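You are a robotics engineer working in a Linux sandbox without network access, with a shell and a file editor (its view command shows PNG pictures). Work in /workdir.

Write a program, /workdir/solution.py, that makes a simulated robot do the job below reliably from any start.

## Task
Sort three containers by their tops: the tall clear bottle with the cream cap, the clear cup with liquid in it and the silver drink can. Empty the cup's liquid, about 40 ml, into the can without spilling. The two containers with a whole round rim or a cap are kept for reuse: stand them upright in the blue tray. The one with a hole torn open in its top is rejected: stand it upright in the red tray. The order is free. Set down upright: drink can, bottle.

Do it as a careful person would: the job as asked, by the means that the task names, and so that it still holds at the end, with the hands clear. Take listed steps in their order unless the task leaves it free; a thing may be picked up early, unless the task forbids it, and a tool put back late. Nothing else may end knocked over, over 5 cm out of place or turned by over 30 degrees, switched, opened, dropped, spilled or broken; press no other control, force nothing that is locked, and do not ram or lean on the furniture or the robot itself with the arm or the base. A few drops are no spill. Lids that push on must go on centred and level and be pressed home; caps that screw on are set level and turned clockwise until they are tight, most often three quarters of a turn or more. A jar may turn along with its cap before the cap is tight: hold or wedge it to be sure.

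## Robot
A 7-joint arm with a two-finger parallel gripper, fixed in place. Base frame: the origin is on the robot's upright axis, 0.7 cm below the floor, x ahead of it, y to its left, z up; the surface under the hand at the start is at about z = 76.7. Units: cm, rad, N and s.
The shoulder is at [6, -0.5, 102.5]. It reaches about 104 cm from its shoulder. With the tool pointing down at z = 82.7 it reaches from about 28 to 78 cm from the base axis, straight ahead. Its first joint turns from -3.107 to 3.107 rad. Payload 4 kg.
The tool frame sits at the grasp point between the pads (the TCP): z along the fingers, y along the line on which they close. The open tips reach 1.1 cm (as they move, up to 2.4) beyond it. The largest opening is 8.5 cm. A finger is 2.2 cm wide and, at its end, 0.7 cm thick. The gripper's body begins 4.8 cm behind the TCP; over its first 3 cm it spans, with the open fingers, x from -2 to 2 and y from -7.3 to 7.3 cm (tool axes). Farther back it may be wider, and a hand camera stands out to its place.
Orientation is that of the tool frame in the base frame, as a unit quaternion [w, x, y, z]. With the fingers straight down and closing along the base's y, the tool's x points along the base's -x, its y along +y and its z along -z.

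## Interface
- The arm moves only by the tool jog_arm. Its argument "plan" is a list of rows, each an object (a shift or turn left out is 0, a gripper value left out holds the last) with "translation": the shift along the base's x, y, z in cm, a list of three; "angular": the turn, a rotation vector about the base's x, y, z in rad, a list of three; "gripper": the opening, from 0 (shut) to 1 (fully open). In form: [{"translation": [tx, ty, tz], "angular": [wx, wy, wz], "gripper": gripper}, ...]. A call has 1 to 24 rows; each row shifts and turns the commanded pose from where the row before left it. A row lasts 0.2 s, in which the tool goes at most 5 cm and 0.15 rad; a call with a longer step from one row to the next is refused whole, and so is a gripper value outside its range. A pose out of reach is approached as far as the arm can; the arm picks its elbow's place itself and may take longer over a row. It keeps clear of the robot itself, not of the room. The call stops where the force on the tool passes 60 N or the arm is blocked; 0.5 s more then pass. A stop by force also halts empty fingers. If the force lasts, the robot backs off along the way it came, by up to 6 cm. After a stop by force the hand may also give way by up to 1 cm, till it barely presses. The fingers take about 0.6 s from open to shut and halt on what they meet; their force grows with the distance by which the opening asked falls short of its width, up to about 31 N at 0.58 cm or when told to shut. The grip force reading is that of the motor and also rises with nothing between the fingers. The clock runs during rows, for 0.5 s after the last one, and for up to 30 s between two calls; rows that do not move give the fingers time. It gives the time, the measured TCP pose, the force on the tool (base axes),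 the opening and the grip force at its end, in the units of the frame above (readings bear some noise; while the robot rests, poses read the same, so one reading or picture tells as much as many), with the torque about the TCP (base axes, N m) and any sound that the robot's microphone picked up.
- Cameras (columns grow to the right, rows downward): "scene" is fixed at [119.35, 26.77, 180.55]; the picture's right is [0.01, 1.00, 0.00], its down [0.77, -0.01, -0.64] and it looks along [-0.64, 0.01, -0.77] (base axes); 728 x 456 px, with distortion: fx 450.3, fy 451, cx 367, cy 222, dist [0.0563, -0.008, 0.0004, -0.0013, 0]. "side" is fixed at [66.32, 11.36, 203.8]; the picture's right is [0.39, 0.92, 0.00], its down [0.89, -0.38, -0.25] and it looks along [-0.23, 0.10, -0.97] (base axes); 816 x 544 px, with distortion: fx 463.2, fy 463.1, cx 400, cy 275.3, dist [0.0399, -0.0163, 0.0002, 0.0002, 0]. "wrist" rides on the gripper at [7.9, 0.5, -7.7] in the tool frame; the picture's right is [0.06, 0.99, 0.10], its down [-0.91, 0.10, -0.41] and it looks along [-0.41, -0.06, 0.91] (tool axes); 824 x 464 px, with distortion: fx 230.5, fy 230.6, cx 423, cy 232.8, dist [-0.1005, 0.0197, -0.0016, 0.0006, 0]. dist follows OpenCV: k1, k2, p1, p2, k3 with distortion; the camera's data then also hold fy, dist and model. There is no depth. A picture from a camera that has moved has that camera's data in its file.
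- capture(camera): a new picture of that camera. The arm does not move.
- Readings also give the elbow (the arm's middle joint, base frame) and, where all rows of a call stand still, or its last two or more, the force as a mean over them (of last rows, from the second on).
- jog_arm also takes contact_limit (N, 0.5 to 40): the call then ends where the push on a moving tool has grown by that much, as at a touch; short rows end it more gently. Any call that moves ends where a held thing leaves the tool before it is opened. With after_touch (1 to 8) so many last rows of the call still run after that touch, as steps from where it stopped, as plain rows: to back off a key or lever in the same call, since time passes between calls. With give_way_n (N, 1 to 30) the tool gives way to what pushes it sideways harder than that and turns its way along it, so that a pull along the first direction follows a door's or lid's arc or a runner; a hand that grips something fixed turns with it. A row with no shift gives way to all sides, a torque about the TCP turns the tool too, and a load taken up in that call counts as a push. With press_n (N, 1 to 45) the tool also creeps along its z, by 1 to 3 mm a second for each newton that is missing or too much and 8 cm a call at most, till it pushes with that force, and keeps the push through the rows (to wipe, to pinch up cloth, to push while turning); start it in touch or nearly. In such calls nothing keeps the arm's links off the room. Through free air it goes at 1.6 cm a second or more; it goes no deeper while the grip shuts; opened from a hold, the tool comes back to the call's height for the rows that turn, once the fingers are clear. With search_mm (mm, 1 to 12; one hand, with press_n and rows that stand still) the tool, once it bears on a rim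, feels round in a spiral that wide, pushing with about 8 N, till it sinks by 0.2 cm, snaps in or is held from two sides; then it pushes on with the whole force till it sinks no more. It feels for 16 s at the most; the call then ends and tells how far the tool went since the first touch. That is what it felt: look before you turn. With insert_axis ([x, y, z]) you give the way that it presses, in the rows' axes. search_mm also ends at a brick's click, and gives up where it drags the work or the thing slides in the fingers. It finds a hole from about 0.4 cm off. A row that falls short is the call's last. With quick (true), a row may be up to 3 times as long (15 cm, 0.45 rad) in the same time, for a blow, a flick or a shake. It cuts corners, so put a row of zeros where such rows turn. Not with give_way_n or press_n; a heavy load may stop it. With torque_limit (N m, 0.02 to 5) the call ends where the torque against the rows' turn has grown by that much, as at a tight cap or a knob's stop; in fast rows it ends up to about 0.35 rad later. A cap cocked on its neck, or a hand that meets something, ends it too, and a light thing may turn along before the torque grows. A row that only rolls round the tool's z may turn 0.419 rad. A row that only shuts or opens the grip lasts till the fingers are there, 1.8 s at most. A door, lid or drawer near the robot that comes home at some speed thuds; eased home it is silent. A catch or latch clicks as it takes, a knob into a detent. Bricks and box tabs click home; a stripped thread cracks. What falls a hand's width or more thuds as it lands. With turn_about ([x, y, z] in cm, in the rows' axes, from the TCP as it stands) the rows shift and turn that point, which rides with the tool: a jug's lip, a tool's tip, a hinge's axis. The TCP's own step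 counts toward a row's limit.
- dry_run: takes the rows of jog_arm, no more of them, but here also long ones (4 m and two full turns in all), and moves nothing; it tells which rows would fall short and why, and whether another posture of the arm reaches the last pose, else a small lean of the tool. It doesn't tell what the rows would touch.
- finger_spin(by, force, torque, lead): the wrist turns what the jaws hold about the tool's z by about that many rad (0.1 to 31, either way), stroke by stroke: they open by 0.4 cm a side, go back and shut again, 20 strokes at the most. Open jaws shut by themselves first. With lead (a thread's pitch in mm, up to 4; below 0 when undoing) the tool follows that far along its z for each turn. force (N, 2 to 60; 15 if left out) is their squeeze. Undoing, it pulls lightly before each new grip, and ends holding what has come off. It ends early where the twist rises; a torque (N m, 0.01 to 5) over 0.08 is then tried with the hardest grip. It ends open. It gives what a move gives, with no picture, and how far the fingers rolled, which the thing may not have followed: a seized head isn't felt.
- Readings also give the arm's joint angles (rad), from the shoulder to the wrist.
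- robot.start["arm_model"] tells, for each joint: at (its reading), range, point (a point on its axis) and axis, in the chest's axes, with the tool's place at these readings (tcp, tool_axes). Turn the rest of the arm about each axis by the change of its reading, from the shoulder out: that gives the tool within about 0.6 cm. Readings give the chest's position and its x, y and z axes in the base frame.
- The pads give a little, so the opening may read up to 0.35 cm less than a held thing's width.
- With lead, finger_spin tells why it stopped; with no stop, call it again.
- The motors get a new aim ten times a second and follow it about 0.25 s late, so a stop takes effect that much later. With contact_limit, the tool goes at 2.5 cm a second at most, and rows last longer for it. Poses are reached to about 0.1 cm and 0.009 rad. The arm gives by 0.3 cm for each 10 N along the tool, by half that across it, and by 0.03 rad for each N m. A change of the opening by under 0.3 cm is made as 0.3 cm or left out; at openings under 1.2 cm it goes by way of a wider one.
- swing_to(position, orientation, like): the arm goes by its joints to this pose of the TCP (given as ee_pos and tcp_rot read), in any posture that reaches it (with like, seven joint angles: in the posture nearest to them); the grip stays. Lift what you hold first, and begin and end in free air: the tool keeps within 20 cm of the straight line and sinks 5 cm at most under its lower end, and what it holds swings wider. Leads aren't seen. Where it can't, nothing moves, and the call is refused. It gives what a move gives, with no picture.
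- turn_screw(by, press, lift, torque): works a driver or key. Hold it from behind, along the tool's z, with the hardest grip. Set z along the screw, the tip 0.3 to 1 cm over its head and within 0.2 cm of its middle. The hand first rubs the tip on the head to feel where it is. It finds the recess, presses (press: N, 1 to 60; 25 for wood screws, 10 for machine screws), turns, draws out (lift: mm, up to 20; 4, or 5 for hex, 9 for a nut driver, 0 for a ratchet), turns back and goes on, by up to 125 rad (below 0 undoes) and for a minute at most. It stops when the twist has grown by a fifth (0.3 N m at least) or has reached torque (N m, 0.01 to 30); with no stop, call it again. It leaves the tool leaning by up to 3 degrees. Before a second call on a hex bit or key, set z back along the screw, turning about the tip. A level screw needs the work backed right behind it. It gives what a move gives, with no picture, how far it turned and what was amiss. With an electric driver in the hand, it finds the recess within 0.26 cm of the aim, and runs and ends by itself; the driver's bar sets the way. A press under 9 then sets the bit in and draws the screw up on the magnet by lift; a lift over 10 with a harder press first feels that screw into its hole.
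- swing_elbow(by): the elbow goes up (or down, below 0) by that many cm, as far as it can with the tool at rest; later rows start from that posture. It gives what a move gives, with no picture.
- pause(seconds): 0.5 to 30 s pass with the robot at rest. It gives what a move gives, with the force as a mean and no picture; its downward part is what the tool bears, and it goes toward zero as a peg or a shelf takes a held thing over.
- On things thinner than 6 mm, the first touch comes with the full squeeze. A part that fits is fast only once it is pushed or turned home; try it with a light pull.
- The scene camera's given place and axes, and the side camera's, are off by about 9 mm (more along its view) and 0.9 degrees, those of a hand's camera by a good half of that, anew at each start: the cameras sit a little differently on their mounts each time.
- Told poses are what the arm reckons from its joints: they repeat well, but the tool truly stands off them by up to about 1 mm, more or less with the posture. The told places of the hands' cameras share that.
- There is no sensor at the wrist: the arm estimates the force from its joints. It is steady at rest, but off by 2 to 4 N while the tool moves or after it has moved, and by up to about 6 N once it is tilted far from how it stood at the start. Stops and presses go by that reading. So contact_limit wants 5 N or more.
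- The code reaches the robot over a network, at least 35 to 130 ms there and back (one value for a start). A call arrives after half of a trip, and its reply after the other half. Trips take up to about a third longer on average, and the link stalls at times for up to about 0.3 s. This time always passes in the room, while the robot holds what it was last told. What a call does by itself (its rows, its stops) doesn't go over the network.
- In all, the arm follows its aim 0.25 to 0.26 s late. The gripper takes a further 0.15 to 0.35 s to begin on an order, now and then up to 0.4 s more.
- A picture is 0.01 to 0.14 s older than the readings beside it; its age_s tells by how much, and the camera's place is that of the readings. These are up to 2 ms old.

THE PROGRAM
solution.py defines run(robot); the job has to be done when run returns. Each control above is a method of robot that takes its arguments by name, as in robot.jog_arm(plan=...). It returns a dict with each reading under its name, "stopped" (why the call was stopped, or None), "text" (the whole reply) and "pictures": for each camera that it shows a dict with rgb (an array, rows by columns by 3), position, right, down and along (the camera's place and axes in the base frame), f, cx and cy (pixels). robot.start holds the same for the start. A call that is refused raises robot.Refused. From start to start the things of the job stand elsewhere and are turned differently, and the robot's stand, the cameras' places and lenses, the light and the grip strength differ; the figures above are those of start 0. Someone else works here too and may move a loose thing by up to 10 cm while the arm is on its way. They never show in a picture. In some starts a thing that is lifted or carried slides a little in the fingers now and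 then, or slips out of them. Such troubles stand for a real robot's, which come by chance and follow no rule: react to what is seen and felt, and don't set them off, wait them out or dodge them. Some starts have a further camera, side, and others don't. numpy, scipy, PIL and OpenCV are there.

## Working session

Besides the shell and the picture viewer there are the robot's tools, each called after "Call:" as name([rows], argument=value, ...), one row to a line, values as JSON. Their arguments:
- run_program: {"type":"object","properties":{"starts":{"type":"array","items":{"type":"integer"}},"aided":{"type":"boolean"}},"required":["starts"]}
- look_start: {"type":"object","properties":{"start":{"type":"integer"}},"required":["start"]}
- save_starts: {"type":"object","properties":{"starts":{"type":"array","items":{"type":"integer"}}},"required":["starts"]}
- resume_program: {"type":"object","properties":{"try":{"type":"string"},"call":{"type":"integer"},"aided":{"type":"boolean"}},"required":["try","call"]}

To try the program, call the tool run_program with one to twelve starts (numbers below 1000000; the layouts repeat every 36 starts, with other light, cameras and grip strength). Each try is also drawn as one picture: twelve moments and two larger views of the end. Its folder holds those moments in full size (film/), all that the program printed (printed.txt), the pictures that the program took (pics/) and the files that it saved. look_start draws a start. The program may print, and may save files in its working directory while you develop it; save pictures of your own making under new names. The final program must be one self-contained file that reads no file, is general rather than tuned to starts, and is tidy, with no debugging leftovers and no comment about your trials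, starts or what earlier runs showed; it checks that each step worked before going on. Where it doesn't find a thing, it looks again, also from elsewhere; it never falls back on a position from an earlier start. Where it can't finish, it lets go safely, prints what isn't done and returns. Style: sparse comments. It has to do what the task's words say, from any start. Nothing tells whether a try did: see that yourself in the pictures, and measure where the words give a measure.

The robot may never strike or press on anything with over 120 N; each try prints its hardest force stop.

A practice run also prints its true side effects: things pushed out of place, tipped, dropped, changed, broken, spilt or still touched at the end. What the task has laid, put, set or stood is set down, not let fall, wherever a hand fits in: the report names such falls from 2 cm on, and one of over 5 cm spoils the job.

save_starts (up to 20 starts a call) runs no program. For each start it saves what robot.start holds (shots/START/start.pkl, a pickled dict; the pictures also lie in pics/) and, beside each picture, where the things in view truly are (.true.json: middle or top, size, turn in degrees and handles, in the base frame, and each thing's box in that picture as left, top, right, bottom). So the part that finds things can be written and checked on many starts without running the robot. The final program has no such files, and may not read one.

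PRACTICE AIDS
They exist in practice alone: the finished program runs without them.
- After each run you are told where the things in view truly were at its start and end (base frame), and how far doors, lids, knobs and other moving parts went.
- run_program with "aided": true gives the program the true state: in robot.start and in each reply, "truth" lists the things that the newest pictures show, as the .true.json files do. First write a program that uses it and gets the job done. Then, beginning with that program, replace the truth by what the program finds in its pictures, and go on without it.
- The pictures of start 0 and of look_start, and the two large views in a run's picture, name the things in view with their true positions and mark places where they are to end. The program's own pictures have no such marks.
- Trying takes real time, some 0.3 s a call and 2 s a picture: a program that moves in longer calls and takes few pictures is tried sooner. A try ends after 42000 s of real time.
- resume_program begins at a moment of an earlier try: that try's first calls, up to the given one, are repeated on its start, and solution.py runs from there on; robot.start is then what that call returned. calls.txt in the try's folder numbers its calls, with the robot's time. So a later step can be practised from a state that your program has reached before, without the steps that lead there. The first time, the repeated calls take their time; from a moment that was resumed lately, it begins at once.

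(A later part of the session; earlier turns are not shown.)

Call:
run_program(starts=[10,23,35,32], aided=true)

```text
start 10: the program crashed; ended at 1407 s after 767 calls; force stops 0; side effects: antenna clip was pushed out of place; jack flex was pushed out of place; grey chassis was pushed out of place; picture: runs/053_start10/film.png
truly, at the start (base frame, cm): alcohol dipping cup middle [24.5, 4.7, 79.2], turned 32.0 degrees; empty drink can middle [37.4, 9.2, 83.5], turned -1.0 degrees; blue sorting tray middle [27.7, 29.5, 78.2], turned -136.0 degrees; red sorting tray middle [32.1, 61.6, 78.2], turned -173.0 degrees; alcohol bottle middle [83.1, 18.0, 85.8], turned -155.0 degrees; grey heating plate cord middle [52.5, -9.0, 76.9]; blue test phone middle [60.0, -12.2, 76.6], turned 91.0 degrees; white charging plug middle [59.9, -4.5, 76.6], turned 88.0 degrees; white charging lead middle [58.5, 8.7, 80.3]; brown power strip cord middle [49.5, -26.7, 76.8]; clear screw pot middle [66.9, -8.6, 77.6], turned -89.0 degrees; heating plate switch middle [56.4, -33.9, 81.1], turned to -11.0 degrees (shut -11.0, open 11.0); grey USB plug middle [59.5, 17.5, 83.4], turned 1.0 degrees; grey heating plate plug middle [51.7, 17.4, 79.3], turned 1.0 degrees; white cleaning dish middle [68.1, -18.6, 77.9], turned -89.0 degrees; white phone charger middle [59.5, 17.5, 80.4], turned 1.0 degrees
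truly, at the end (base frame, cm): alcohol dipping cup middle [24.5, 32.8, 79.6], turned 38.0 degrees; empty drink can middle [32.0, 61.8, 83.9], turned 27.0 degrees; blue sorting tray middle [27.7, 29.5, 78.2], turned -136.0 degrees; red sorting tray middle [32.1, 61.6, 78.2], turned -173.0 degrees; alcohol bottle middle [95.3, 20.0, 85.8], turned 76.0 degrees; bottle cap middle [95.3, 20.0, 94.0], turned 76.0 degrees; antenna clip middle [95.1, 16.2, 77.4], turned -147.0 degrees; grey phone chassis middle [99.0, 26.1, 78.3], turned -34.0 degrees; beige pry stick middle [98.7, 26.5, 78.3], turned -53.0 degrees; earpiece speaker middle [91.3, 15.2, 77.5], turned -85.0 degrees; yellowed light guide middle [100.8, 23.8, 77.5], turned -83.0 degrees; graphite foil scrap middle [90.0, 22.6, 77.4], its own corners [[88.7, 23.0, 77.4], [90.0, 21.2, 77.4], [91.3, 22.1, 77.4], [90.0, 23.9, 77.4]], 100% lying open; dark screen chassis middle [101.2, 24.0, 77.7], turned -59.0 degrees; jack flex board middle [88.0, 22.8, 77.5], turned -37.0 degrees; black plastic bag middle [91.7, 8.9, 77.9]; long blue tablet board middle [83.6, 23.0, 77.5], turned -89.0 degrees
truly, parts that move: heating plate switch turns from -11 (shut) to 11 (open) degrees: -11 at the start, -11 to -11 on the way, -11 at the end; power strip switch turns from -11 (shut) to 11 (open) degrees: -11 at the start, -11 to -11 on the way, -11 at the end; pliers handle turns from 0 (shut) to 32 (open) degrees: -0 at the start, -0 to -0 on the way, -0 at the end; tweezer leaf turns from 0 (shut) to 4 (open) degrees: -0 at the start, -0 to -0 on the way, -0 at the end; soldering iron switch turns from -11 (shut) to 11 (open) degrees: -11 at the start, -11 to -11 on the way, -11 at the end; parts scale tare button slides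 from 0 (shut) to 2 (open) mm: -0 at the start, -0 to -0 on the way, -0 at the end; left mouse button turns from 0 (shut) to 1 (open) degrees: -0 at the start, -0 to -0 on the way, -0 at the end; mouse wheel turns from -1440 (shut) to 1440 (open) degrees: 0 at the start, 0 to 0 on the way, 0 at the end
Trouble: the bottle is no longer where it stood.
fall -99 True
Trouble: the blue tray is no longer where it stood.
Trouble: the blue tray is no longer where it stood.
Trouble: the blue tray is no longer where it stood.
Traceback (most recent call last):
  File "solution.py", line 1333, in run
    try:_run(SPY)
        ~~~~^^^^^
  File "solution.py", line 1265, in run
    Job(robot).run()
    ~~~~~~~~~~~~~~^^
  File "solution.py", line 1362, in _job_run
    if job.trays[0].top is None: job.attempt(job.survey)
                                 ~~~~~~~~~~~^^^^^^^^^^^^
  File "solution.py", line 1240, in attempt
    step(*args)
    ~~~~^^^^^^^
  File "solution.py", line 1327, in _sv2
    def _sv2(s): _sv(s);SPY.log('SURVEY',_f(s.things),_f(s.trays),_f(s.bench),_f(s.mount[:3]),_f(np.degrees(s.mount[3:])))
                 ~~~^^^
  File "solution.py", line 990, in survey
    twist = (0, 14, -14)[self.surveys]
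            ~~~~~~~~~~~~^^^^^^^^^^^^^^
IndexError: tuple index out of range

start 23: the program ran to its end; ended at 1287 s after 645 calls; force stops 0; side effects: alcohol bottle tipped; picture: runs/053_start23/film.png
truly, at the start (base frame, cm): alcohol dipping cup middle [47.5, 0.6, 78.7], turned -94.0 degrees; empty drink can middle [39.2, 8.6, 83.0], turned -102.0 degrees; blue sorting tray middle [37.1, 32.6, 77.7], turned -146.0 degrees; red sorting tray middle [38.3, 61.1, 77.7], turned -179.0 degrees; alcohol bottle middle [90.5, 16.4, 85.3], turned -158.0 degrees
truly, at the end (base frame, cm): alcohol dipping cup middle [34.6, 36.4, 79.1], turned -58.0 degrees; empty drink can middle [38.3, 61.3, 83.4], turned -74.0 degrees; blue sorting tray middle [37.1, 32.6, 77.7], turned -146.0 degrees; red sorting tray middle [38.3, 61.1, 77.7], turned -179.0 degrees; alcohol bottle middle [98.2, 24.4, 80.8], turned 124.0 degrees
truly, parts that move: heating plate switch turns from -11 (shut) to 11 (open) degrees: -11 at the start, -11 to -11 on the way, -11 at the end; power strip switch turns from -11 (shut) to 11 (open) degrees: -11 at the start, -11 to -11 on the way, -11 at the end; tweezer leaf turns from 0 (shut) to 4 (open) degrees: -0 at the start, -0 to -0 on the way, -0 at the end; soldering iron switch turns from -11 (shut) to 11 (open) degrees: -11 at the start, -11 to -11 on the way, -11 at the end; parts scale tare button slides from 0 (shut) to 2 (open) mm: -0 at the start, -0 to -0 on the way, -0 at the end; pliers handle turns from 0 (shut) to 32 (open) degrees: 0 at the start, 0 to 0 on the way, 0 at the end
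Trouble: the bottle is no longer where it stood.
fall -46 True
Trouble: the bottle is no longer where it stood.
Trouble: the bottle slipped out of the fingers.
Trouble: the bottle is no longer where it stood.
Trouble: the arm found no way there.
Trouble: the bottle slipped out of the fingers.
Trouble: the bottle is no longer where it stood.
fall 41 False

start 35: the program ran to its end; ended at 5206 s after 2613 calls; force stops 0; side effects: alcohol bottle tipped; picture: runs/053_start35/film.png
truly, at the start (base frame, cm): alcohol dipping cup middle [33.9, -0.5, 78.4], turned 109.0 degrees; empty drink can middle [25.8, 5.3, 82.6], turned 151.0 degrees; blue sorting tray middle [39.1, 33.6, 77.3], turned -82.0 degrees; red sorting tray middle [39.1, 62.9, 77.3], turned 86.0 degrees; alcohol bottle middle [83.8, 13.3, 84.9], turned -159.0 degrees
truly, at the end (base frame, cm): alcohol dipping cup middle [43.6, 34.3, 78.8], turned 34.0 degrees; empty drink can middle [39.1, 62.9, 83.0], turned -93.0 degrees; blue sorting tray middle [39.1, 33.6, 77.3], turned -82.0 degrees; red sorting tray middle [39.2, 62.9, 77.3], turned 86.0 degrees; alcohol bottle middle [30.2, 1.8, 78.6], turned -145.0 degrees
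truly, parts that move: heating plate switch turns from -11 (shut) to 11 (open) degrees: -11 at the start, -11 to -11 on the way, -11 at the end; power strip switch turns from -11 (shut) to 11 (open) degrees: -11 at the start, -11 to -11 on the way, -11 at the end; pliers handle turns from 0 (shut) to 32 (open) degrees: 0 at the start, 0 to 0 on the way, 0 at the end; tweezer leaf turns from 0 (shut) to 4 (open) degrees: -0 at the start, -0 to -0 on the way, -0 at the end; soldering iron switch turns from -11 (shut) to 11 (open) degrees: -11 at the start, -11 to -11 on the way, -11 at the end; parts scale tare button slides from 0 (shut) to 2 (open) mm: -0 at the start, -0 to -0 on the way, -0 at the end
Trouble: the bottle is no longer where it stood.
fall 108 True
Trouble: the bottle is no longer where it stood.
fall -75 True
Trouble: the bottle is no longer where it stood.
Trouble: the fallen bottle could not be stood up.
Trouble: the fallen bottle could not be stood up.
Trouble: the fallen bottle could not be stood up.
Trouble: the fallen bottle could not be stood up.
Trouble: the fallen bottle could not be stood up.
fall -45 False

start 32: the program ran to its end; ended at 1370 s after 650 calls; force stops 0; side effects: none; picture: runs/053_start32/film.png
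truly, at the start (base frame, cm): alcohol dipping cup middle [16.6, -31.0, 78.9], turned -111.0 degrees; empty drink can middle [35.7, -28.0, 83.2], turned 15.0 degrees; blue sorting tray middle [54.2, -20.3, 77.9], turned -130.0 degrees; red sorting tray middle [68.1, 5.7, 77.9], turned 170.0 degrees; alcohol bottle middle [68.3, -59.8, 85.5], turned 154.0 degrees
truly, at the end (base frame, cm): alcohol dipping cup middle [50.7, -17.5, 79.3], turned -44.0 degrees; empty drink can middle [68.2, 5.5, 83.6], turned 79.0 degrees; blue sorting tray middle [54.2, -20.3, 77.9], turned -130.0 degrees; red sorting tray middle [68.1, 5.7, 77.9], turned 170.0 degrees; alcohol bottle middle [68.3, -59.9, 85.5], turned -158.0 degrees
truly, parts that move: heating plate switch turns from -11 (shut) to 11 (open) degrees: -11 at the start, -11 to -11 on the way, -11 at the end; power strip switch turns from -11 (shut) to 11 (open) degrees: -11 at the start, -11 to -11 on the way, -11 at the end; pliers handle turns from 0 (shut) to 32 (open) degrees: -0 at the start, -0 to -0 on the way, -0 at the end; tweezer leaf turns from 0 (shut) to 4 (open) degrees: -0 at the start, -0 to -0 on the way, -0 at the end; soldering iron switch turns from -11 (shut) to 11 (open) degrees: -11 at the start, -11 to -11 on the way, -11 at the end; right mouse button turns from 0 (shut) to 1 (open) degrees: -0 at the start, -0 to -0 on the way, -0 at the end; left mouse button turns from 0 (shut) to 1 (open) degrees: -0 at the start, -0 to -0 on the way, -0 at the end
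Trouble: the bottle is no longer where it stood.
fall 16 True
Trouble: the bottle is no longer where it stood.
fall -21 True
```

```bash
cd /workdir && cat fl.py; python3 fl.py 053 | cut -c1-190 | head -150
```

```text
import sys,glob,re
for d in sorted(glob.glob('runs/'+sys.argv[1]+'*')):
    print('==',d);on=False;n=0;last='';prev=''
    for l in open(d+'/log.txt'):
        l=l.strip()
        if 'TIP' in l: on=True;print(l)
        if 'pick_fallen' in l or 'find_fallen' in l: on=True
        m=re.search(r'bottle (\[.*?\] tilt \d+)',l)
        if m and 'capture' in l: tr=m[1]
        if not on: continue
        if '# enter' in l: last=re.search(r'pitch.*cost \S+',l)[0]
        if 'find_fallen' in l:
            n+=1
            if n%2==0: print('  ',q1,l.split('-> ')[1].replace(' ',''),'true',tr.replace(', ',','))
            q1=l[-5:-1]
        if 'creep' in l: print('   creep',l[-5:],last,'STOP' if 'STOP' in prev else '',end='')
        if 'clasp' in l and 'creep' in ps: print('   clasp',l[-5:],re.search(r' g \S+ \S+',prev)[0])
        if 'Trouble:' in l and 'no longer' not in l: print('  ',l[-50:],tr)
        if '#' in l: ps=l
        prev=l
== runs/053_start10
# TIP -99
   0.68 [[76.12,4.55,79.65,279.0,0.06],0.61] true [75.9,5.2,79.8] tilt 88
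   creep  True pitch 25 cost 2.12    clasp  True  g 3.21 47.9
# TIP -8
== runs/053_start23
# TIP 114
# TIP -46
   0.61 [[103.19,13.97,80.9,335.66,0.02],0.62] true [102.4,14.2,81.0] tilt 87
   creep  True pitch -55 cost 5.71    clasp  True  g 6.12 6.1
   creep False pitch -55 cost 4.17 STOP   0.63 [[43.7,4.25,79.35,296.16,-0.05],0.64] true [43.4,4.8,79.0] tilt 90
   creep  True pitch 15 cost 1.38    clasp  True  g 3.16 59.5
# TIP 41
   0.67 [[98.94,24.55,81.21,34.6,-0.02],0.63] true [98.5,24.1,80.8] tilt 87
   creep  True pitch -55 cost 4.34    clasp  True  g 6.4 7.4
   th>.Trouble: the bottle slipped out of the fingers [98.5, 24.1, 80.8] tilt 87
   0.64 [[99.14,24.75,81.18,34.6,-0.02],0.64] true [98.7,24.3,80.8] tilt 87
   creep  True pitch -55 cost 4.38    clasp False  g 5.96 10.1
   0.64 [[99.42,24.75,81.13,34.6,-0.02],0.64] true [98.9,24.4,80.8] tilt 87
   <run_path>.Trouble: the arm found no way there [98.9, 24.4, 80.8] tilt 87
   0.65 [[99.34,24.75,81.25,34.6,-0.02],0.64] true [98.9,24.4,80.8] tilt 87
   creep  True pitch -55 cost 4.41    clasp  True  g 6.16 5.6
   th>.Trouble: the bottle slipped out of the fingers [98.9, 24.4, 80.8] tilt 87
== runs/053_start32
# TIP 16
   0.57 [[75.4,-67.78,80.84,318.4,-0.03],0.65] true [75.0,-67.1,81.0] tilt 89
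   creep  True pitch -55 cost 4.41    clasp  True  g 6.39 21.7
   creep  True pitch -55 cost 2.97 STOP   0.67 [[26.47,-29.57,79.52,8.16,-0.04],0.65] true [25.9,-29.8,79.2] tilt 90
   creep  True pitch 15 cost 1.44    clasp  True  g 3.15 39.1
# TIP -21
   0.53 [[72.32,-74.0,79.34,306.84,-0.07],0.64] true [72.1,-73.4,79.5] tilt 92
   creep  True pitch -55 cost 5.75    clasp  True  g 6.45 21.5
   creep False pitch -55 cost 3.12 STOP   0.71 [[26.33,-29.76,79.54,9.84,-0.05],0.66] true [25.8,-29.8,79.2] tilt 90
   creep  True pitch 15 cost 1.46    clasp  True  g 3.15 39.1
# TIP -110
# TIP 117
== runs/053_start35
# TIP 108
    0.7 [[76.19,23.44,80.46,122.15,-0.08],0.67] true [76.7,22.8,80.4] tilt 94
   creep  True pitch 25 cost 1.79    clasp  True  g 3.16 19.7
# TIP -75
   0.59 [[70.21,-8.73,79.01,299.31,-0.06],0.56] true [69.9,-8.2,78.7] tilt 90
   creep  True pitch -15 cost 2.58    clasp  True  g 6.47 9.4
   creep False pitch -15 cost 2.03 STOP   0.63 [[30.01,2.78,78.83,123.9,-0.02],0.64] true [30.5,2.2,78.7] tilt 90
   creep  True pitch 35 cost 2.37    clasp  True  g 3.16 19.3
# TIP -45
   0.59 [[80.67,-4.71,79.39,309.05,-0.07],0.53] true [80.3,-4.2,79.1] tilt 90
   creep  True pitch -25 cost 3.22    clasp  True  g 6.47 9.7
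   creep False pitch -25 cost 3.07 STOP   0.65 [[29.83,2.76,78.76,124.39,-0.03],0.61] true [30.3,2.1,78.6] tilt 90
   creep  True pitch -15 cost 2.83    clasp  True  g 6.57 11.1
   creep False pitch -15 cost 1.89 STOP   0.63 [[29.73,2.33,78.83,124.6,-0.03],0.61] true [30.2,1.8,78.6] tilt 90
   creep  True pitch -15 cost 2.83    clasp  True  g 6.53 10.6
   creep False pitch -15 cost 1.89 STOP   0.64 [[29.7,2.38,78.83,124.6,-0.04],0.61] true [30.2,1.9,78.6] tilt 90
   creep  True pitch -15 cost 2.75    clasp  True  g 6.57 11.0
   creep False pitch -15 cost 1.89 STOP   >.Trouble: the fallen bottle could not be stood up [30.2, 1.9, 78.6] tilt 90
   0.63 [[29.7,2.33,78.85,124.6,-0.05],0.6] true [30.2,1.9,78.6] tilt 90
   creep  True pitch -15 cost 2.82    clasp  True  g 6.57 11.4
   creep False pitch -15 cost 1.89 STOP   0.63 [[29.7,2.39,78.91,124.11,-0.04],0.61] true [30.2,1.9,78.6] tilt 90
   creep  True pitch -15 cost 2.75    clasp  True  g 6.57 11.6
   creep False pitch -15 cost 1.89 STOP   0.64 [[29.66,2.48,78.84,124.25,-0.04],0.61] true [30.1,1.9,78.6] tilt 90
   creep  True pitch -15 cost 2.76    clasp  True  g 6.53 11.7
   creep False pitch -15 cost 1.89 STOP   0.63 [[29.59,2.38,78.94,124.6,-0.04],0.61] true [30.0,1.9,78.6] tilt 90
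   creep  True pitch -15 cost 2.76    clasp  True  g 6.57 11.8
   creep False pitch -15 cost 1.89 STOP   >.Trouble: the fallen bottle could not be stood up [30.0, 1.9, 78.6] tilt 90
   0.63 [[29.59,2.42,78.91,125.16,-0.05],0.61] true [30.0,1.9,78.6] tilt 90
   creep  True pitch -15 cost 2.83    clasp  True  g 6.53 11.7
   creep False pitch -15 cost 1.89 STOP   0.64 [[29.6,2.4,78.83,124.6,-0.05],0.61] true [30.1,1.8,78.6] tilt 90
   creep  True pitch -15 cost 2.84    clasp  True  g 6.53 11.4
   creep False pitch -15 cost 1.89 STOP   0.63 [[29.7,2.35,78.73,124.11,-0.02],0.61] true [30.2,1.8,78.6] tilt 90
   creep  True pitch -15 cost 2.85    clasp  True  g 6.53 12.0
   creep  True pitch -15 cost 1.89 STOP   0.63 [[29.7,2.42,78.73,124.81,-0.04],0.61] true [30.2,1.9,78.6] tilt 90
   creep  True pitch -15 cost 2.82    clasp  True  g 6.57 11.0
   creep False pitch -15 cost 1.89 STOP   >.Trouble: the fallen bottle could not be stood up [30.2, 1.9, 78.6] tilt 90
   0.64 [[29.7,2.37,78.83,123.9,-0.04],0.61] true [30.2,1.9,78.6] tilt 90
   creep  True pitch -15 cost 2.76    clasp  True  g 6.57 11.3
   creep False pitch -15 cost 1.89 STOP   0.63 [[29.58,2.51,78.65,124.74,-0.02],0.61] true [30.1,1.9,78.6] tilt 90
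   creep  True pitch -15 cost 2.86    clasp  True  g 6.53 11.5
   creep  True pitch -15 cost 1.89 STOP   0.64 [[29.78,2.28,78.83,125.09,-0.04],0.61] true [30.2,1.8,78.6] tilt 90
   creep  True pitch -15 cost 2.82    clasp  True  g 6.57 11.6
   creep False pitch -15 cost 1.89 STOP   0.65 [[29.67,2.55,78.65,124.25,-0.02],0.62] true [30.1,2.0,78.6] tilt 90
   creep  True pitch -15 cost 2.85    clasp  True  g 6.53 10.9
   creep  True pitch -15 cost 1.89 STOP   >.Trouble: the fallen bottle could not be stood up [30.1, 2.0, 78.6] tilt 90
   0.64 [[29.7,2.34,78.83,124.6,-0.02],0.61] true [30.2,1.8,78.6] tilt 90
   creep  True pitch -15 cost 2.75    clasp  True  g 6.57 11.2
   creep False pitch -15 cost 1.89 STOP   0.63 [[29.61,2.5,78.76,125.09,-0.03],0.61] true [30.1,1.9,78.6] tilt 90
   creep  True pitch -15 cost 2.83    clasp  True  g 6.57 12.0
   creep False pitch -15 cost 1.89 STOP   0.63 [[29.74,2.24,78.84,124.6,-0.03],0.62] true [30.2,1.7,78.6] tilt 90
   creep  True pitch -15 cost 2.83    clasp  True  g 6.53 11.8
   creep False pitch -15 cost 1.89 STOP   0.63 [[29.55,2.5,78.73,124.6,-0.03],0.61] true [30.0,1.9,78.6] tilt 90
   creep  True pitch -15 cost 2.77    clasp  True  g 6.53 11.4
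   creep False pitch -15 cost 1.89 STOP   >.Trouble: the fallen bottle could not be stood up [30.0, 1.9, 78.6] tilt 90
```

View /workdir/runs/053_start35/film.png

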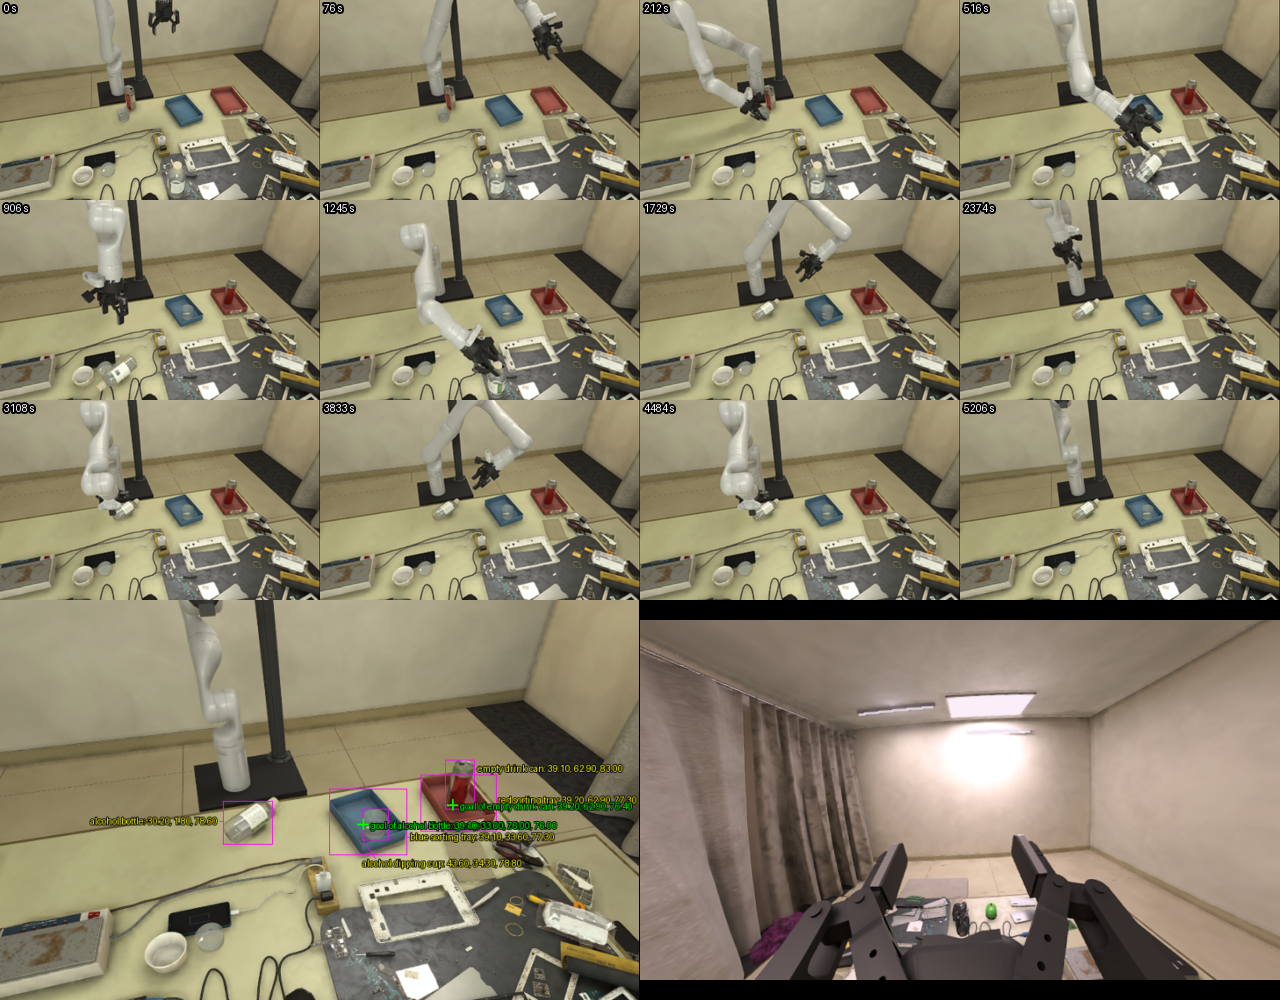

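```bash
cd /workdir && grep -n "TIP -8" runs/053_start10/log.txt; awk '/TIP -8/{f=1} f' runs/053_start10/log.txt | cut -c1-200 | grep -v "pause\|dry_run" | head -70; cat src/dev.py | head -80
```

```text
495:   # TIP -8
   # TIP -8
509 swing_to 895.7 [31.03, 26.06, 110.32] F [-0.7, -1.1, 1.2] g 8.48 0.0 q [-0.29, 0.25, -0.47, 1.86, -0.8, 1.45, 2.11]  
   # enter [] -> station turn 70 pitch 35 cost 0.33 q[-0.28, 0.23, -0.45, 1.87, -0.81, 1.46, 2.12]
512 capture approach bottle
   # best_place [] -> [0.81, [30.84, 26.05, 94.6]]
   # spot_thing ['bottle[30.96, 26.05, 94.6]'] -> [30.94, 26.03, 94.6]
513 jog_arm 902.7 [30.92, 26.1, 98.06] F [0.0, -1.4, 2.0] g 8.48 0.1 q [-0.25, 0.47, -0.46, 2.06, -0.8, 1.13, 2.37]  
515 capture approach bottle
   # best_place [] -> [0.8, [30.94, 26.03, 94.6]]
   # spot_thing ['bottle[30.94, 26.03, 94.6]'] -> [30.96, 26.01, 94.6]
516 jog_arm 906.8 [30.91, 26.09, 93.21] F [0.5, -1.5, 2.4] g 8.48 0.0 q [-0.22, 0.58, -0.43, 2.1, -0.83, 1.01, 2.49]  
517 jog_arm 909.0 [30.92, 26.08, 93.22] F [0.5, -1.5, 2.4] g 3.72 0.2 q [-0.22, 0.58, -0.43, 2.1, -0.83, 1.01, 2.49]  
518 jog_arm 910.6 [30.91, 26.08, 93.22] F [0.4, -1.5, 2.4] g 3.21 50.1 q [-0.22, 0.58, -0.43, 2.1, -0.83, 1.01, 2.49]  
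   # clasp [] -> True
519 jog_arm 912.4 [30.95, 26.02, 95.21] F [0.2, -0.5, 1.6] g 3.21 50.8 q [-0.23, 0.53, -0.44, 2.09, -0.82, 1.06, 2.44]  
520 jog_arm 915.4 [30.98, 26.0, 110.3] F [0.0, -1.1, 0.9] g 3.21 50.7 q [-0.29, 0.25, -0.46, 1.86, -0.8, 1.46, 2.12]  
521 swing_to 918.8 [83.15, 18.0, 110.22] F [0.3, -0.9, -1.1] g 3.21 50.2 q [-0.05, 0.82, -0.04, 0.86, -0.89, 1.01, 1.28]  
   # enter [] -> station turn 40 pitch 35 cost 0.41 q[-0.04, 0.82, 0.0, 0.86, -0.91, 1.02, 1.28]
523 jog_arm 924.2 [83.13, 18.06, 98.85] F [-1.1, -1.2, -0.1] g 3.21 50.0 q [-0.1, 0.91, -0.14, 1.06, -0.97, 0.81, 1.55]  
524 jog_arm 928.4 [83.14, 18.12, 93.99] F [0.4, 0.1, 2.8] g 3.21 50.8 q [-0.13, 0.97, -0.19, 1.11, -1.01, 0.74, 1.66] STOP stopped in row 18: the force on the tool changed by as much as was asked; the
   # touch_down [] -> 0.09
525 jog_arm 930.0 [83.14, 18.12, 93.98] F [0.3, 0.1, 2.0] g 3.96 0.2 q [-0.13, 0.97, -0.19, 1.11, -1.01, 0.74, 1.66]  
526 jog_arm 931.8 [83.14, 18.12, 93.99] F [0.3, 0.1, 2.0] g 8.53 0.1 q [-0.13, 0.97, -0.19, 1.11, -1.01, 0.74, 1.66]  
527 jog_arm 934.0 [83.06, 18.07, 103.13] F [0.2, -1.2, 1.0] g 8.53 0.1 q [-0.09, 0.87, -0.13, 1.0, -0.92, 0.87, 1.44]  
529 capture stand bottle bottle [83.1, 18.2, 85.8] tilt 0 yaw 66.0 rel [0.0, 0.1, -17.3]
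   # best_place [] -> [0.8, [83.12, 18.17, 95.3]]
   # spot_thing ['bottle[83.12, 18.05, 95.3]'] -> [83.14, 18.17, 95.3]
530 swing_to 939.4 [75.14, 17.33, 109.29] F [0.1, -1.7, 1.3] g 8.53 0.1 q [-0.02, 0.48, -0.42, 1.75, -0.86, -0.31, 0.94]  
   # enter [] -> station turn -1 pitch 25 cost 0.79 q[-0.03, 0.47, -0.45, 1.76, -0.9, -0.33, 0.98]
532 jog_arm 941.5 [75.15, 17.33, 109.32] F [0.1, -1.6, 1.2] g 2.48 0.1 q [-0.02, 0.48, -0.42, 1.74, -0.86, -0.31, 0.94]  
533 jog_arm 945.0 [75.15, 17.32, 89.25] F [0.7, -1.2, 0.7] g 2.48 0.2 q [-0.11, 0.93, -0.59, 1.9, -0.35, -0.83, 0.63]  
534 jog_arm 947.2 [91.04, 18.76, 89.24] F [0.0, -2.3, 1.1] g 2.48 0.5 q [0.01, 1.09, -0.44, 1.28, -0.49, -0.41, 0.8]  
535 jog_arm 950.0 [91.11, 18.72, 103.11] F [0.4, -1.5, 1.0] g 2.48 0.0 q [0.21, 0.84, -0.04, 1.22, -0.84, -0.07, 0.84]  
536 jog_arm 951.8 [91.09, 18.73, 103.08] F [0.7, -1.5, 1.0] g 8.53 0.0 q [0.21, 0.84, -0.04, 1.22, -0.84, -0.07, 0.84]  
537 swing_to 954.4 [87.37, 13.18, 104.61] F [0.4, -0.5, 1.4] g 8.53 0.0 q [0.12, 0.76, 0.15, 1.13, -0.9, 0.52, 1.04]  
538 swing_to 956.5 [80.32, 9.27, 106.25] F [0.6, -0.5, 1.0] g 8.53 0.1 q [-0.0, 0.72, 0.26, 1.12, -1.08, 1.0, 1.42]  
   # enter [] -> station turn 17 pitch 40 cost 0.75 q[0.01, 0.73, 0.3, 1.11, -1.1, 1.02, 1.42]
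541 capture inspect bottle bottle [95.5, 19.7, 85.8] tilt 1 yaw 76.0 rel [15.2, 10.4, -20.4]
542 jog_arm 960.2 [74.01, 18.97, 106.23] F [0.0, -1.9, 0.8] g 8.53 0.1 q [0.51, 0.48, 0.44, 1.58, -0.97, 0.39, 0.95]  
544 capture inspect bottle
   # sightings ['bottleNone'] -> [[95.46, 19.9, 95.38]]
   # inspect ['bottle[95.52, 19.92, 95.3]'] -> []
545 swing_to 965.1 [95.53, 19.93, 110.29] F [-0.9, -1.3, 1.6] g 8.53 0.1 q [0.06, 0.97, -0.02, 0.69, -0.86, 0.58, 1.01]  
   # enter [] -> station turn 20 pitch 25 cost 0.86 q[0.07, 0.97, 0.0, 0.69, -0.89, 0.59, 1.02]
548 capture approach bottle
   # best_place [] -> [0.8, [95.52, 19.8, 95.3]]
   # spot_thing ['bottle[95.52, 19.92, 95.3]'] -> [95.51, 19.87, 95.3]
549 jog_arm 971.7 [95.53, 19.84, 98.75] F [-1.3, -2.1, 1.7] g 8.53 0.1 q [-0.04, 1.08, -0.3, 0.87, -0.96, 0.34, 1.39]  
551 capture approach bottle
   # best_place [] -> [0.73, [95.51, 19.87, 95.3]]
   # spot_thing ['bottle[95.51, 19.87, 95.3]'] -> [95.5, 19.88, 95.3]
552 jog_arm 975.9 [95.49, 19.9, 93.88] F [-0.4, -1.5, 0.1] g 8.53 0.0 q [-0.09, 1.16, -0.44, 0.9, -0.99, 0.25, 1.55]  
553 jog_arm 977.9 [95.5, 19.89, 93.87] F [-0.5, -1.3, -0.1] g 3.77 0.1 q [-0.09, 1.16, -0.44, 0.9, -0.99, 0.25, 1.55]  
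554 jog_arm 979.5 [95.5, 19.88, 93.87] F [-0.6, -1.4, 0.0] g 3.21 48.8 q [-0.09, 1.16, -0.44, 0.9, -0.99, 0.25, 1.55]  
   # clasp [] -> True
555 jog_arm 981.3 [95.52, 19.84, 95.84] F [-0.3, -2.1, -1.4] g 3.21 48.2 q [-0.07, 1.13, -0.39, 0.89, -0.97, 0.28, 1.48]  
556 jog_arm 984.1 [95.51, 19.96, 110.23] F [-0.7, -0.8, -2.0] g 3.21 48.3 q [0.06, 0.97, -0.03, 0.7, -0.85, 0.57, 1.01]  
557 swing_to 986.1 [85.31, 10.96, 110.28] F [0.0, -1.2, -1.3] g 3.21 47.7 q [-0.34, 0.84, -0.43, 1.04, -0.86, 0.73, 1.45]  
558 swing_to 987.8 [70.74, 8.88, 110.35] F [-0.4, -0.6, 0.9] g 3.21 47.8 q [-0.61, 0.74, -0.58, 1.28, -0.84, 1.04, 1.72]  
559 swing_to 990.1 [35.94, 8.91, 110.32] F [-0.6, -0.7, 1.0] g 3.21 48.0 q [-1.03, 0.55, -0.88, 1.76, -0.57, 1.58, 2.14]  
   # enter [] -> station turn 60 pitch 25 cost 1.49 q[-1.06, 0.53, -0.9, 1.79, -0.59, 1.57, 2.14]
562 capture place bottle bottle [36.1, 8.8, 102.2] tilt 1 yaw 150.0 rel [0.1, -0.1, -8.1]
   # find_tray ['blue tray[27.67, 29.48, 80.1] h133'] -> None
563 swing_to 993.4 [34.26, 7.55, 110.25] F [0.1, -0.7, 0.7] g 3.21 47.4 q [-0.83, 0.42, -0.46, 1.81, -0.67, 1.73, 2.36]  
   # enter [] -> station turn 72 pitch 25 cost 1.79 q[-0.83, 0.4, -0.45, 1.82, -0.68, 1.73, 2.36]
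566 capture inspect blue tray bottle [34.4, 7.5, 102.2] tilt 1 yaw 149.0 rel [0.1, -0.0, -8.0]
567 jog_arm 997.0 [23.85, 6.86, 110.29] F [-0.6, -0.1, 1.3] g 3.21 48.2 q [-1.22, 0.05, -0.24, 2.26, -0.66, 1.78, 2.61]  
569 capture inspect blue tray bottle [24.0, 6.7, 102.2] tilt 1 yaw 125.0 rel [0.1, -0.1, -8.1]
   # find_tray ['blue tray[27.67, 29.48, 80.1] h133'] -> None
   # inspect ['blue trayNone h133'] -> []


import pickle as _pk, time as _tm
_N={'alcohol dipping cup':'cup','empty drink can':'can','alcohol bottle':'bottle','blue sorting tray':'blue','red sorting tray':'red'}
class _Spy:
    def __init__(s,robot):
        s._r=robot;s.start=robot.start;s.Refused=robot.Refused;s.tag='';s.n=0;s.last=robot.start;s.f=open('log.txt','w');s.seen={};s.shots=[]
        s.shots.append(dict(n=0,tag='start',pic=robot.start['pictures'].get('wrist'),truth=robot.start.get('truth'),state=s.state()))
    def state(s): return {k:s.last[k] for k in('t','ee_pos','tcp_rot','grip_width','joint angles')}
    def log(s,*a): print('   #',*a,file=s.f,flush=True)
    def __getattr__(s,name):
        fn=getattr(s._r,name)
        def call(**kw):
            s.n+=1
            try:r=fn(**kw)
            except s.Refused as e: s.log('REFUSED',name,e);raise
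            if 'ee_pos' in r:
                s.last=r
                extra=[l for l in r['text'].split('\n') if not l.startswith(('t:','ee_pos','tcp_rot','force','mean force','torque','grip_','joint','elbow','chest'))]
                if name!='pause' or kw.get('seconds',0)>1 or extra or r['stopped']: print(s.n,name,r['t'],r['ee_pos'],'F',r['force'],'g',r['grip_width'],r['grip_force'],'q',np.round(r['joint angles'],2).tolist(),('STOP '+r['stopped']) if r['stopped'] else '',('NOTE %s'%extra) if extra else '',file=s.f,flush=True)
            elif name=='dry_run':
                if 'short' in r['text']: s.log('DRY',r['text'])
            elif name=='capture':
                s.shots.append(dict(n=s.n,tag=s.tag,pic=list(r['pictures'].values())[0],truth=r.get('truth'),state=s.state()))
                ch=[]
                for t in r.get('truth') or []:
                    if t['name'] in _N:
                        v=(t['centre'],t['tilt'])
                        if s.seen.get(t['name'])!=v: ch.append(f"{_N[t['name']]} {t['centre']} tilt {t['tilt']} yaw {t['yaw']} rel {np.round(np.array(t['centre'])-s.last['ee_pos'],1).tolist()}")
                        s.seen[t['name']]=v
                print(s.n,'capture',s.tag,*ch,file=s.f,flush=True)
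            return r
        return call

import sys as _sys, traceback as _tb
def _f(x):
    if isinstance(x,np.ndarray): return np.round(x,2).tolist() if x.size<8 else '..'
    if isinstance(x,(Thing,Tray)): return x.name+str(_f(x.top))+(' h%.0f'%x.heading if isinstance(x,Tray) else '')
    if isinstance(x,Station): return 'station turn %d pitch %d cost %.2f q%s'%(wrap(x.heading-bearing(x.poses[-1][0])),x.pitch,x.cost,_f(x.joints[0]))
    if isinstance(x,(list,tuple)): return [_f(y) for y in x if not isinstance(y,(View,Job))][:4]
    if isinstance(x,(float,np.floating)): return round(float(x),2)
    return x if not isinstance(x,View) else ''
def _trace(owner,name,args=True,when=None):
    fn=owner[name] if isinstance(owner,dict) else getattr(owner,name)
    def w(*a,**k):
        r=fn(*a,**k)
        if when is None or when(_sys._getframe(1).f_code.co_name): SPY.log(name,_f([x for x in a if isinstance(x,(Thing,Tray))]) if args else '','->',_f(r))
        return r
    owner.__setitem__(name,w) if isinstance(owner,dict) else setattr(owner,name,w)
for _n in('sightings','spot_thing','find_seat','find_hole','find_tray','find_fallen'): _trace(globals(),_n)
_trace(globals(),'best_place',when=lambda c:c in('spot_thing','pour'))
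for _n in('enter','touch_down','inspect','pinch','creep','clasp'): _trace(Job,_n)
_look=Job.look
def _lk(s):
    f=_sys._getframe(1);o=f.f_locals.get('thing') or f.f_locals.get('item')
    SPY.tag=f.f_code.co_name+(' '+o.name if o else '');v=_look(s);SPY.shots[-1].update(hidden=v.hidden,mount=v.mount);return v
Job.look=_lk
_lg=Job.let_go
def _lg2(s): SPY.log('TROUBLE',_tb.format_exc()[-700:]);_lg(s)
Job.let_go=_lg2
_sv=Job.survey
def _sv2(s): _sv(s);SPY.log('SURVEY',_f(s.things),_f(s.trays),_f(s.bench),_f(s.mount[:3]),_f(np.degrees(s.mount[3:])))
Job.survey=_sv2
_run=run
def run(robot):
    global SPY
    SPY=_Spy(robot);t=_tm.process_time()
    try:_run(SPY)
    finally:
        SPY.log('cpu',_tm.process_time()-t)
        _pk.dump(SPY.shots,open('shots.pkl','wb'))
```

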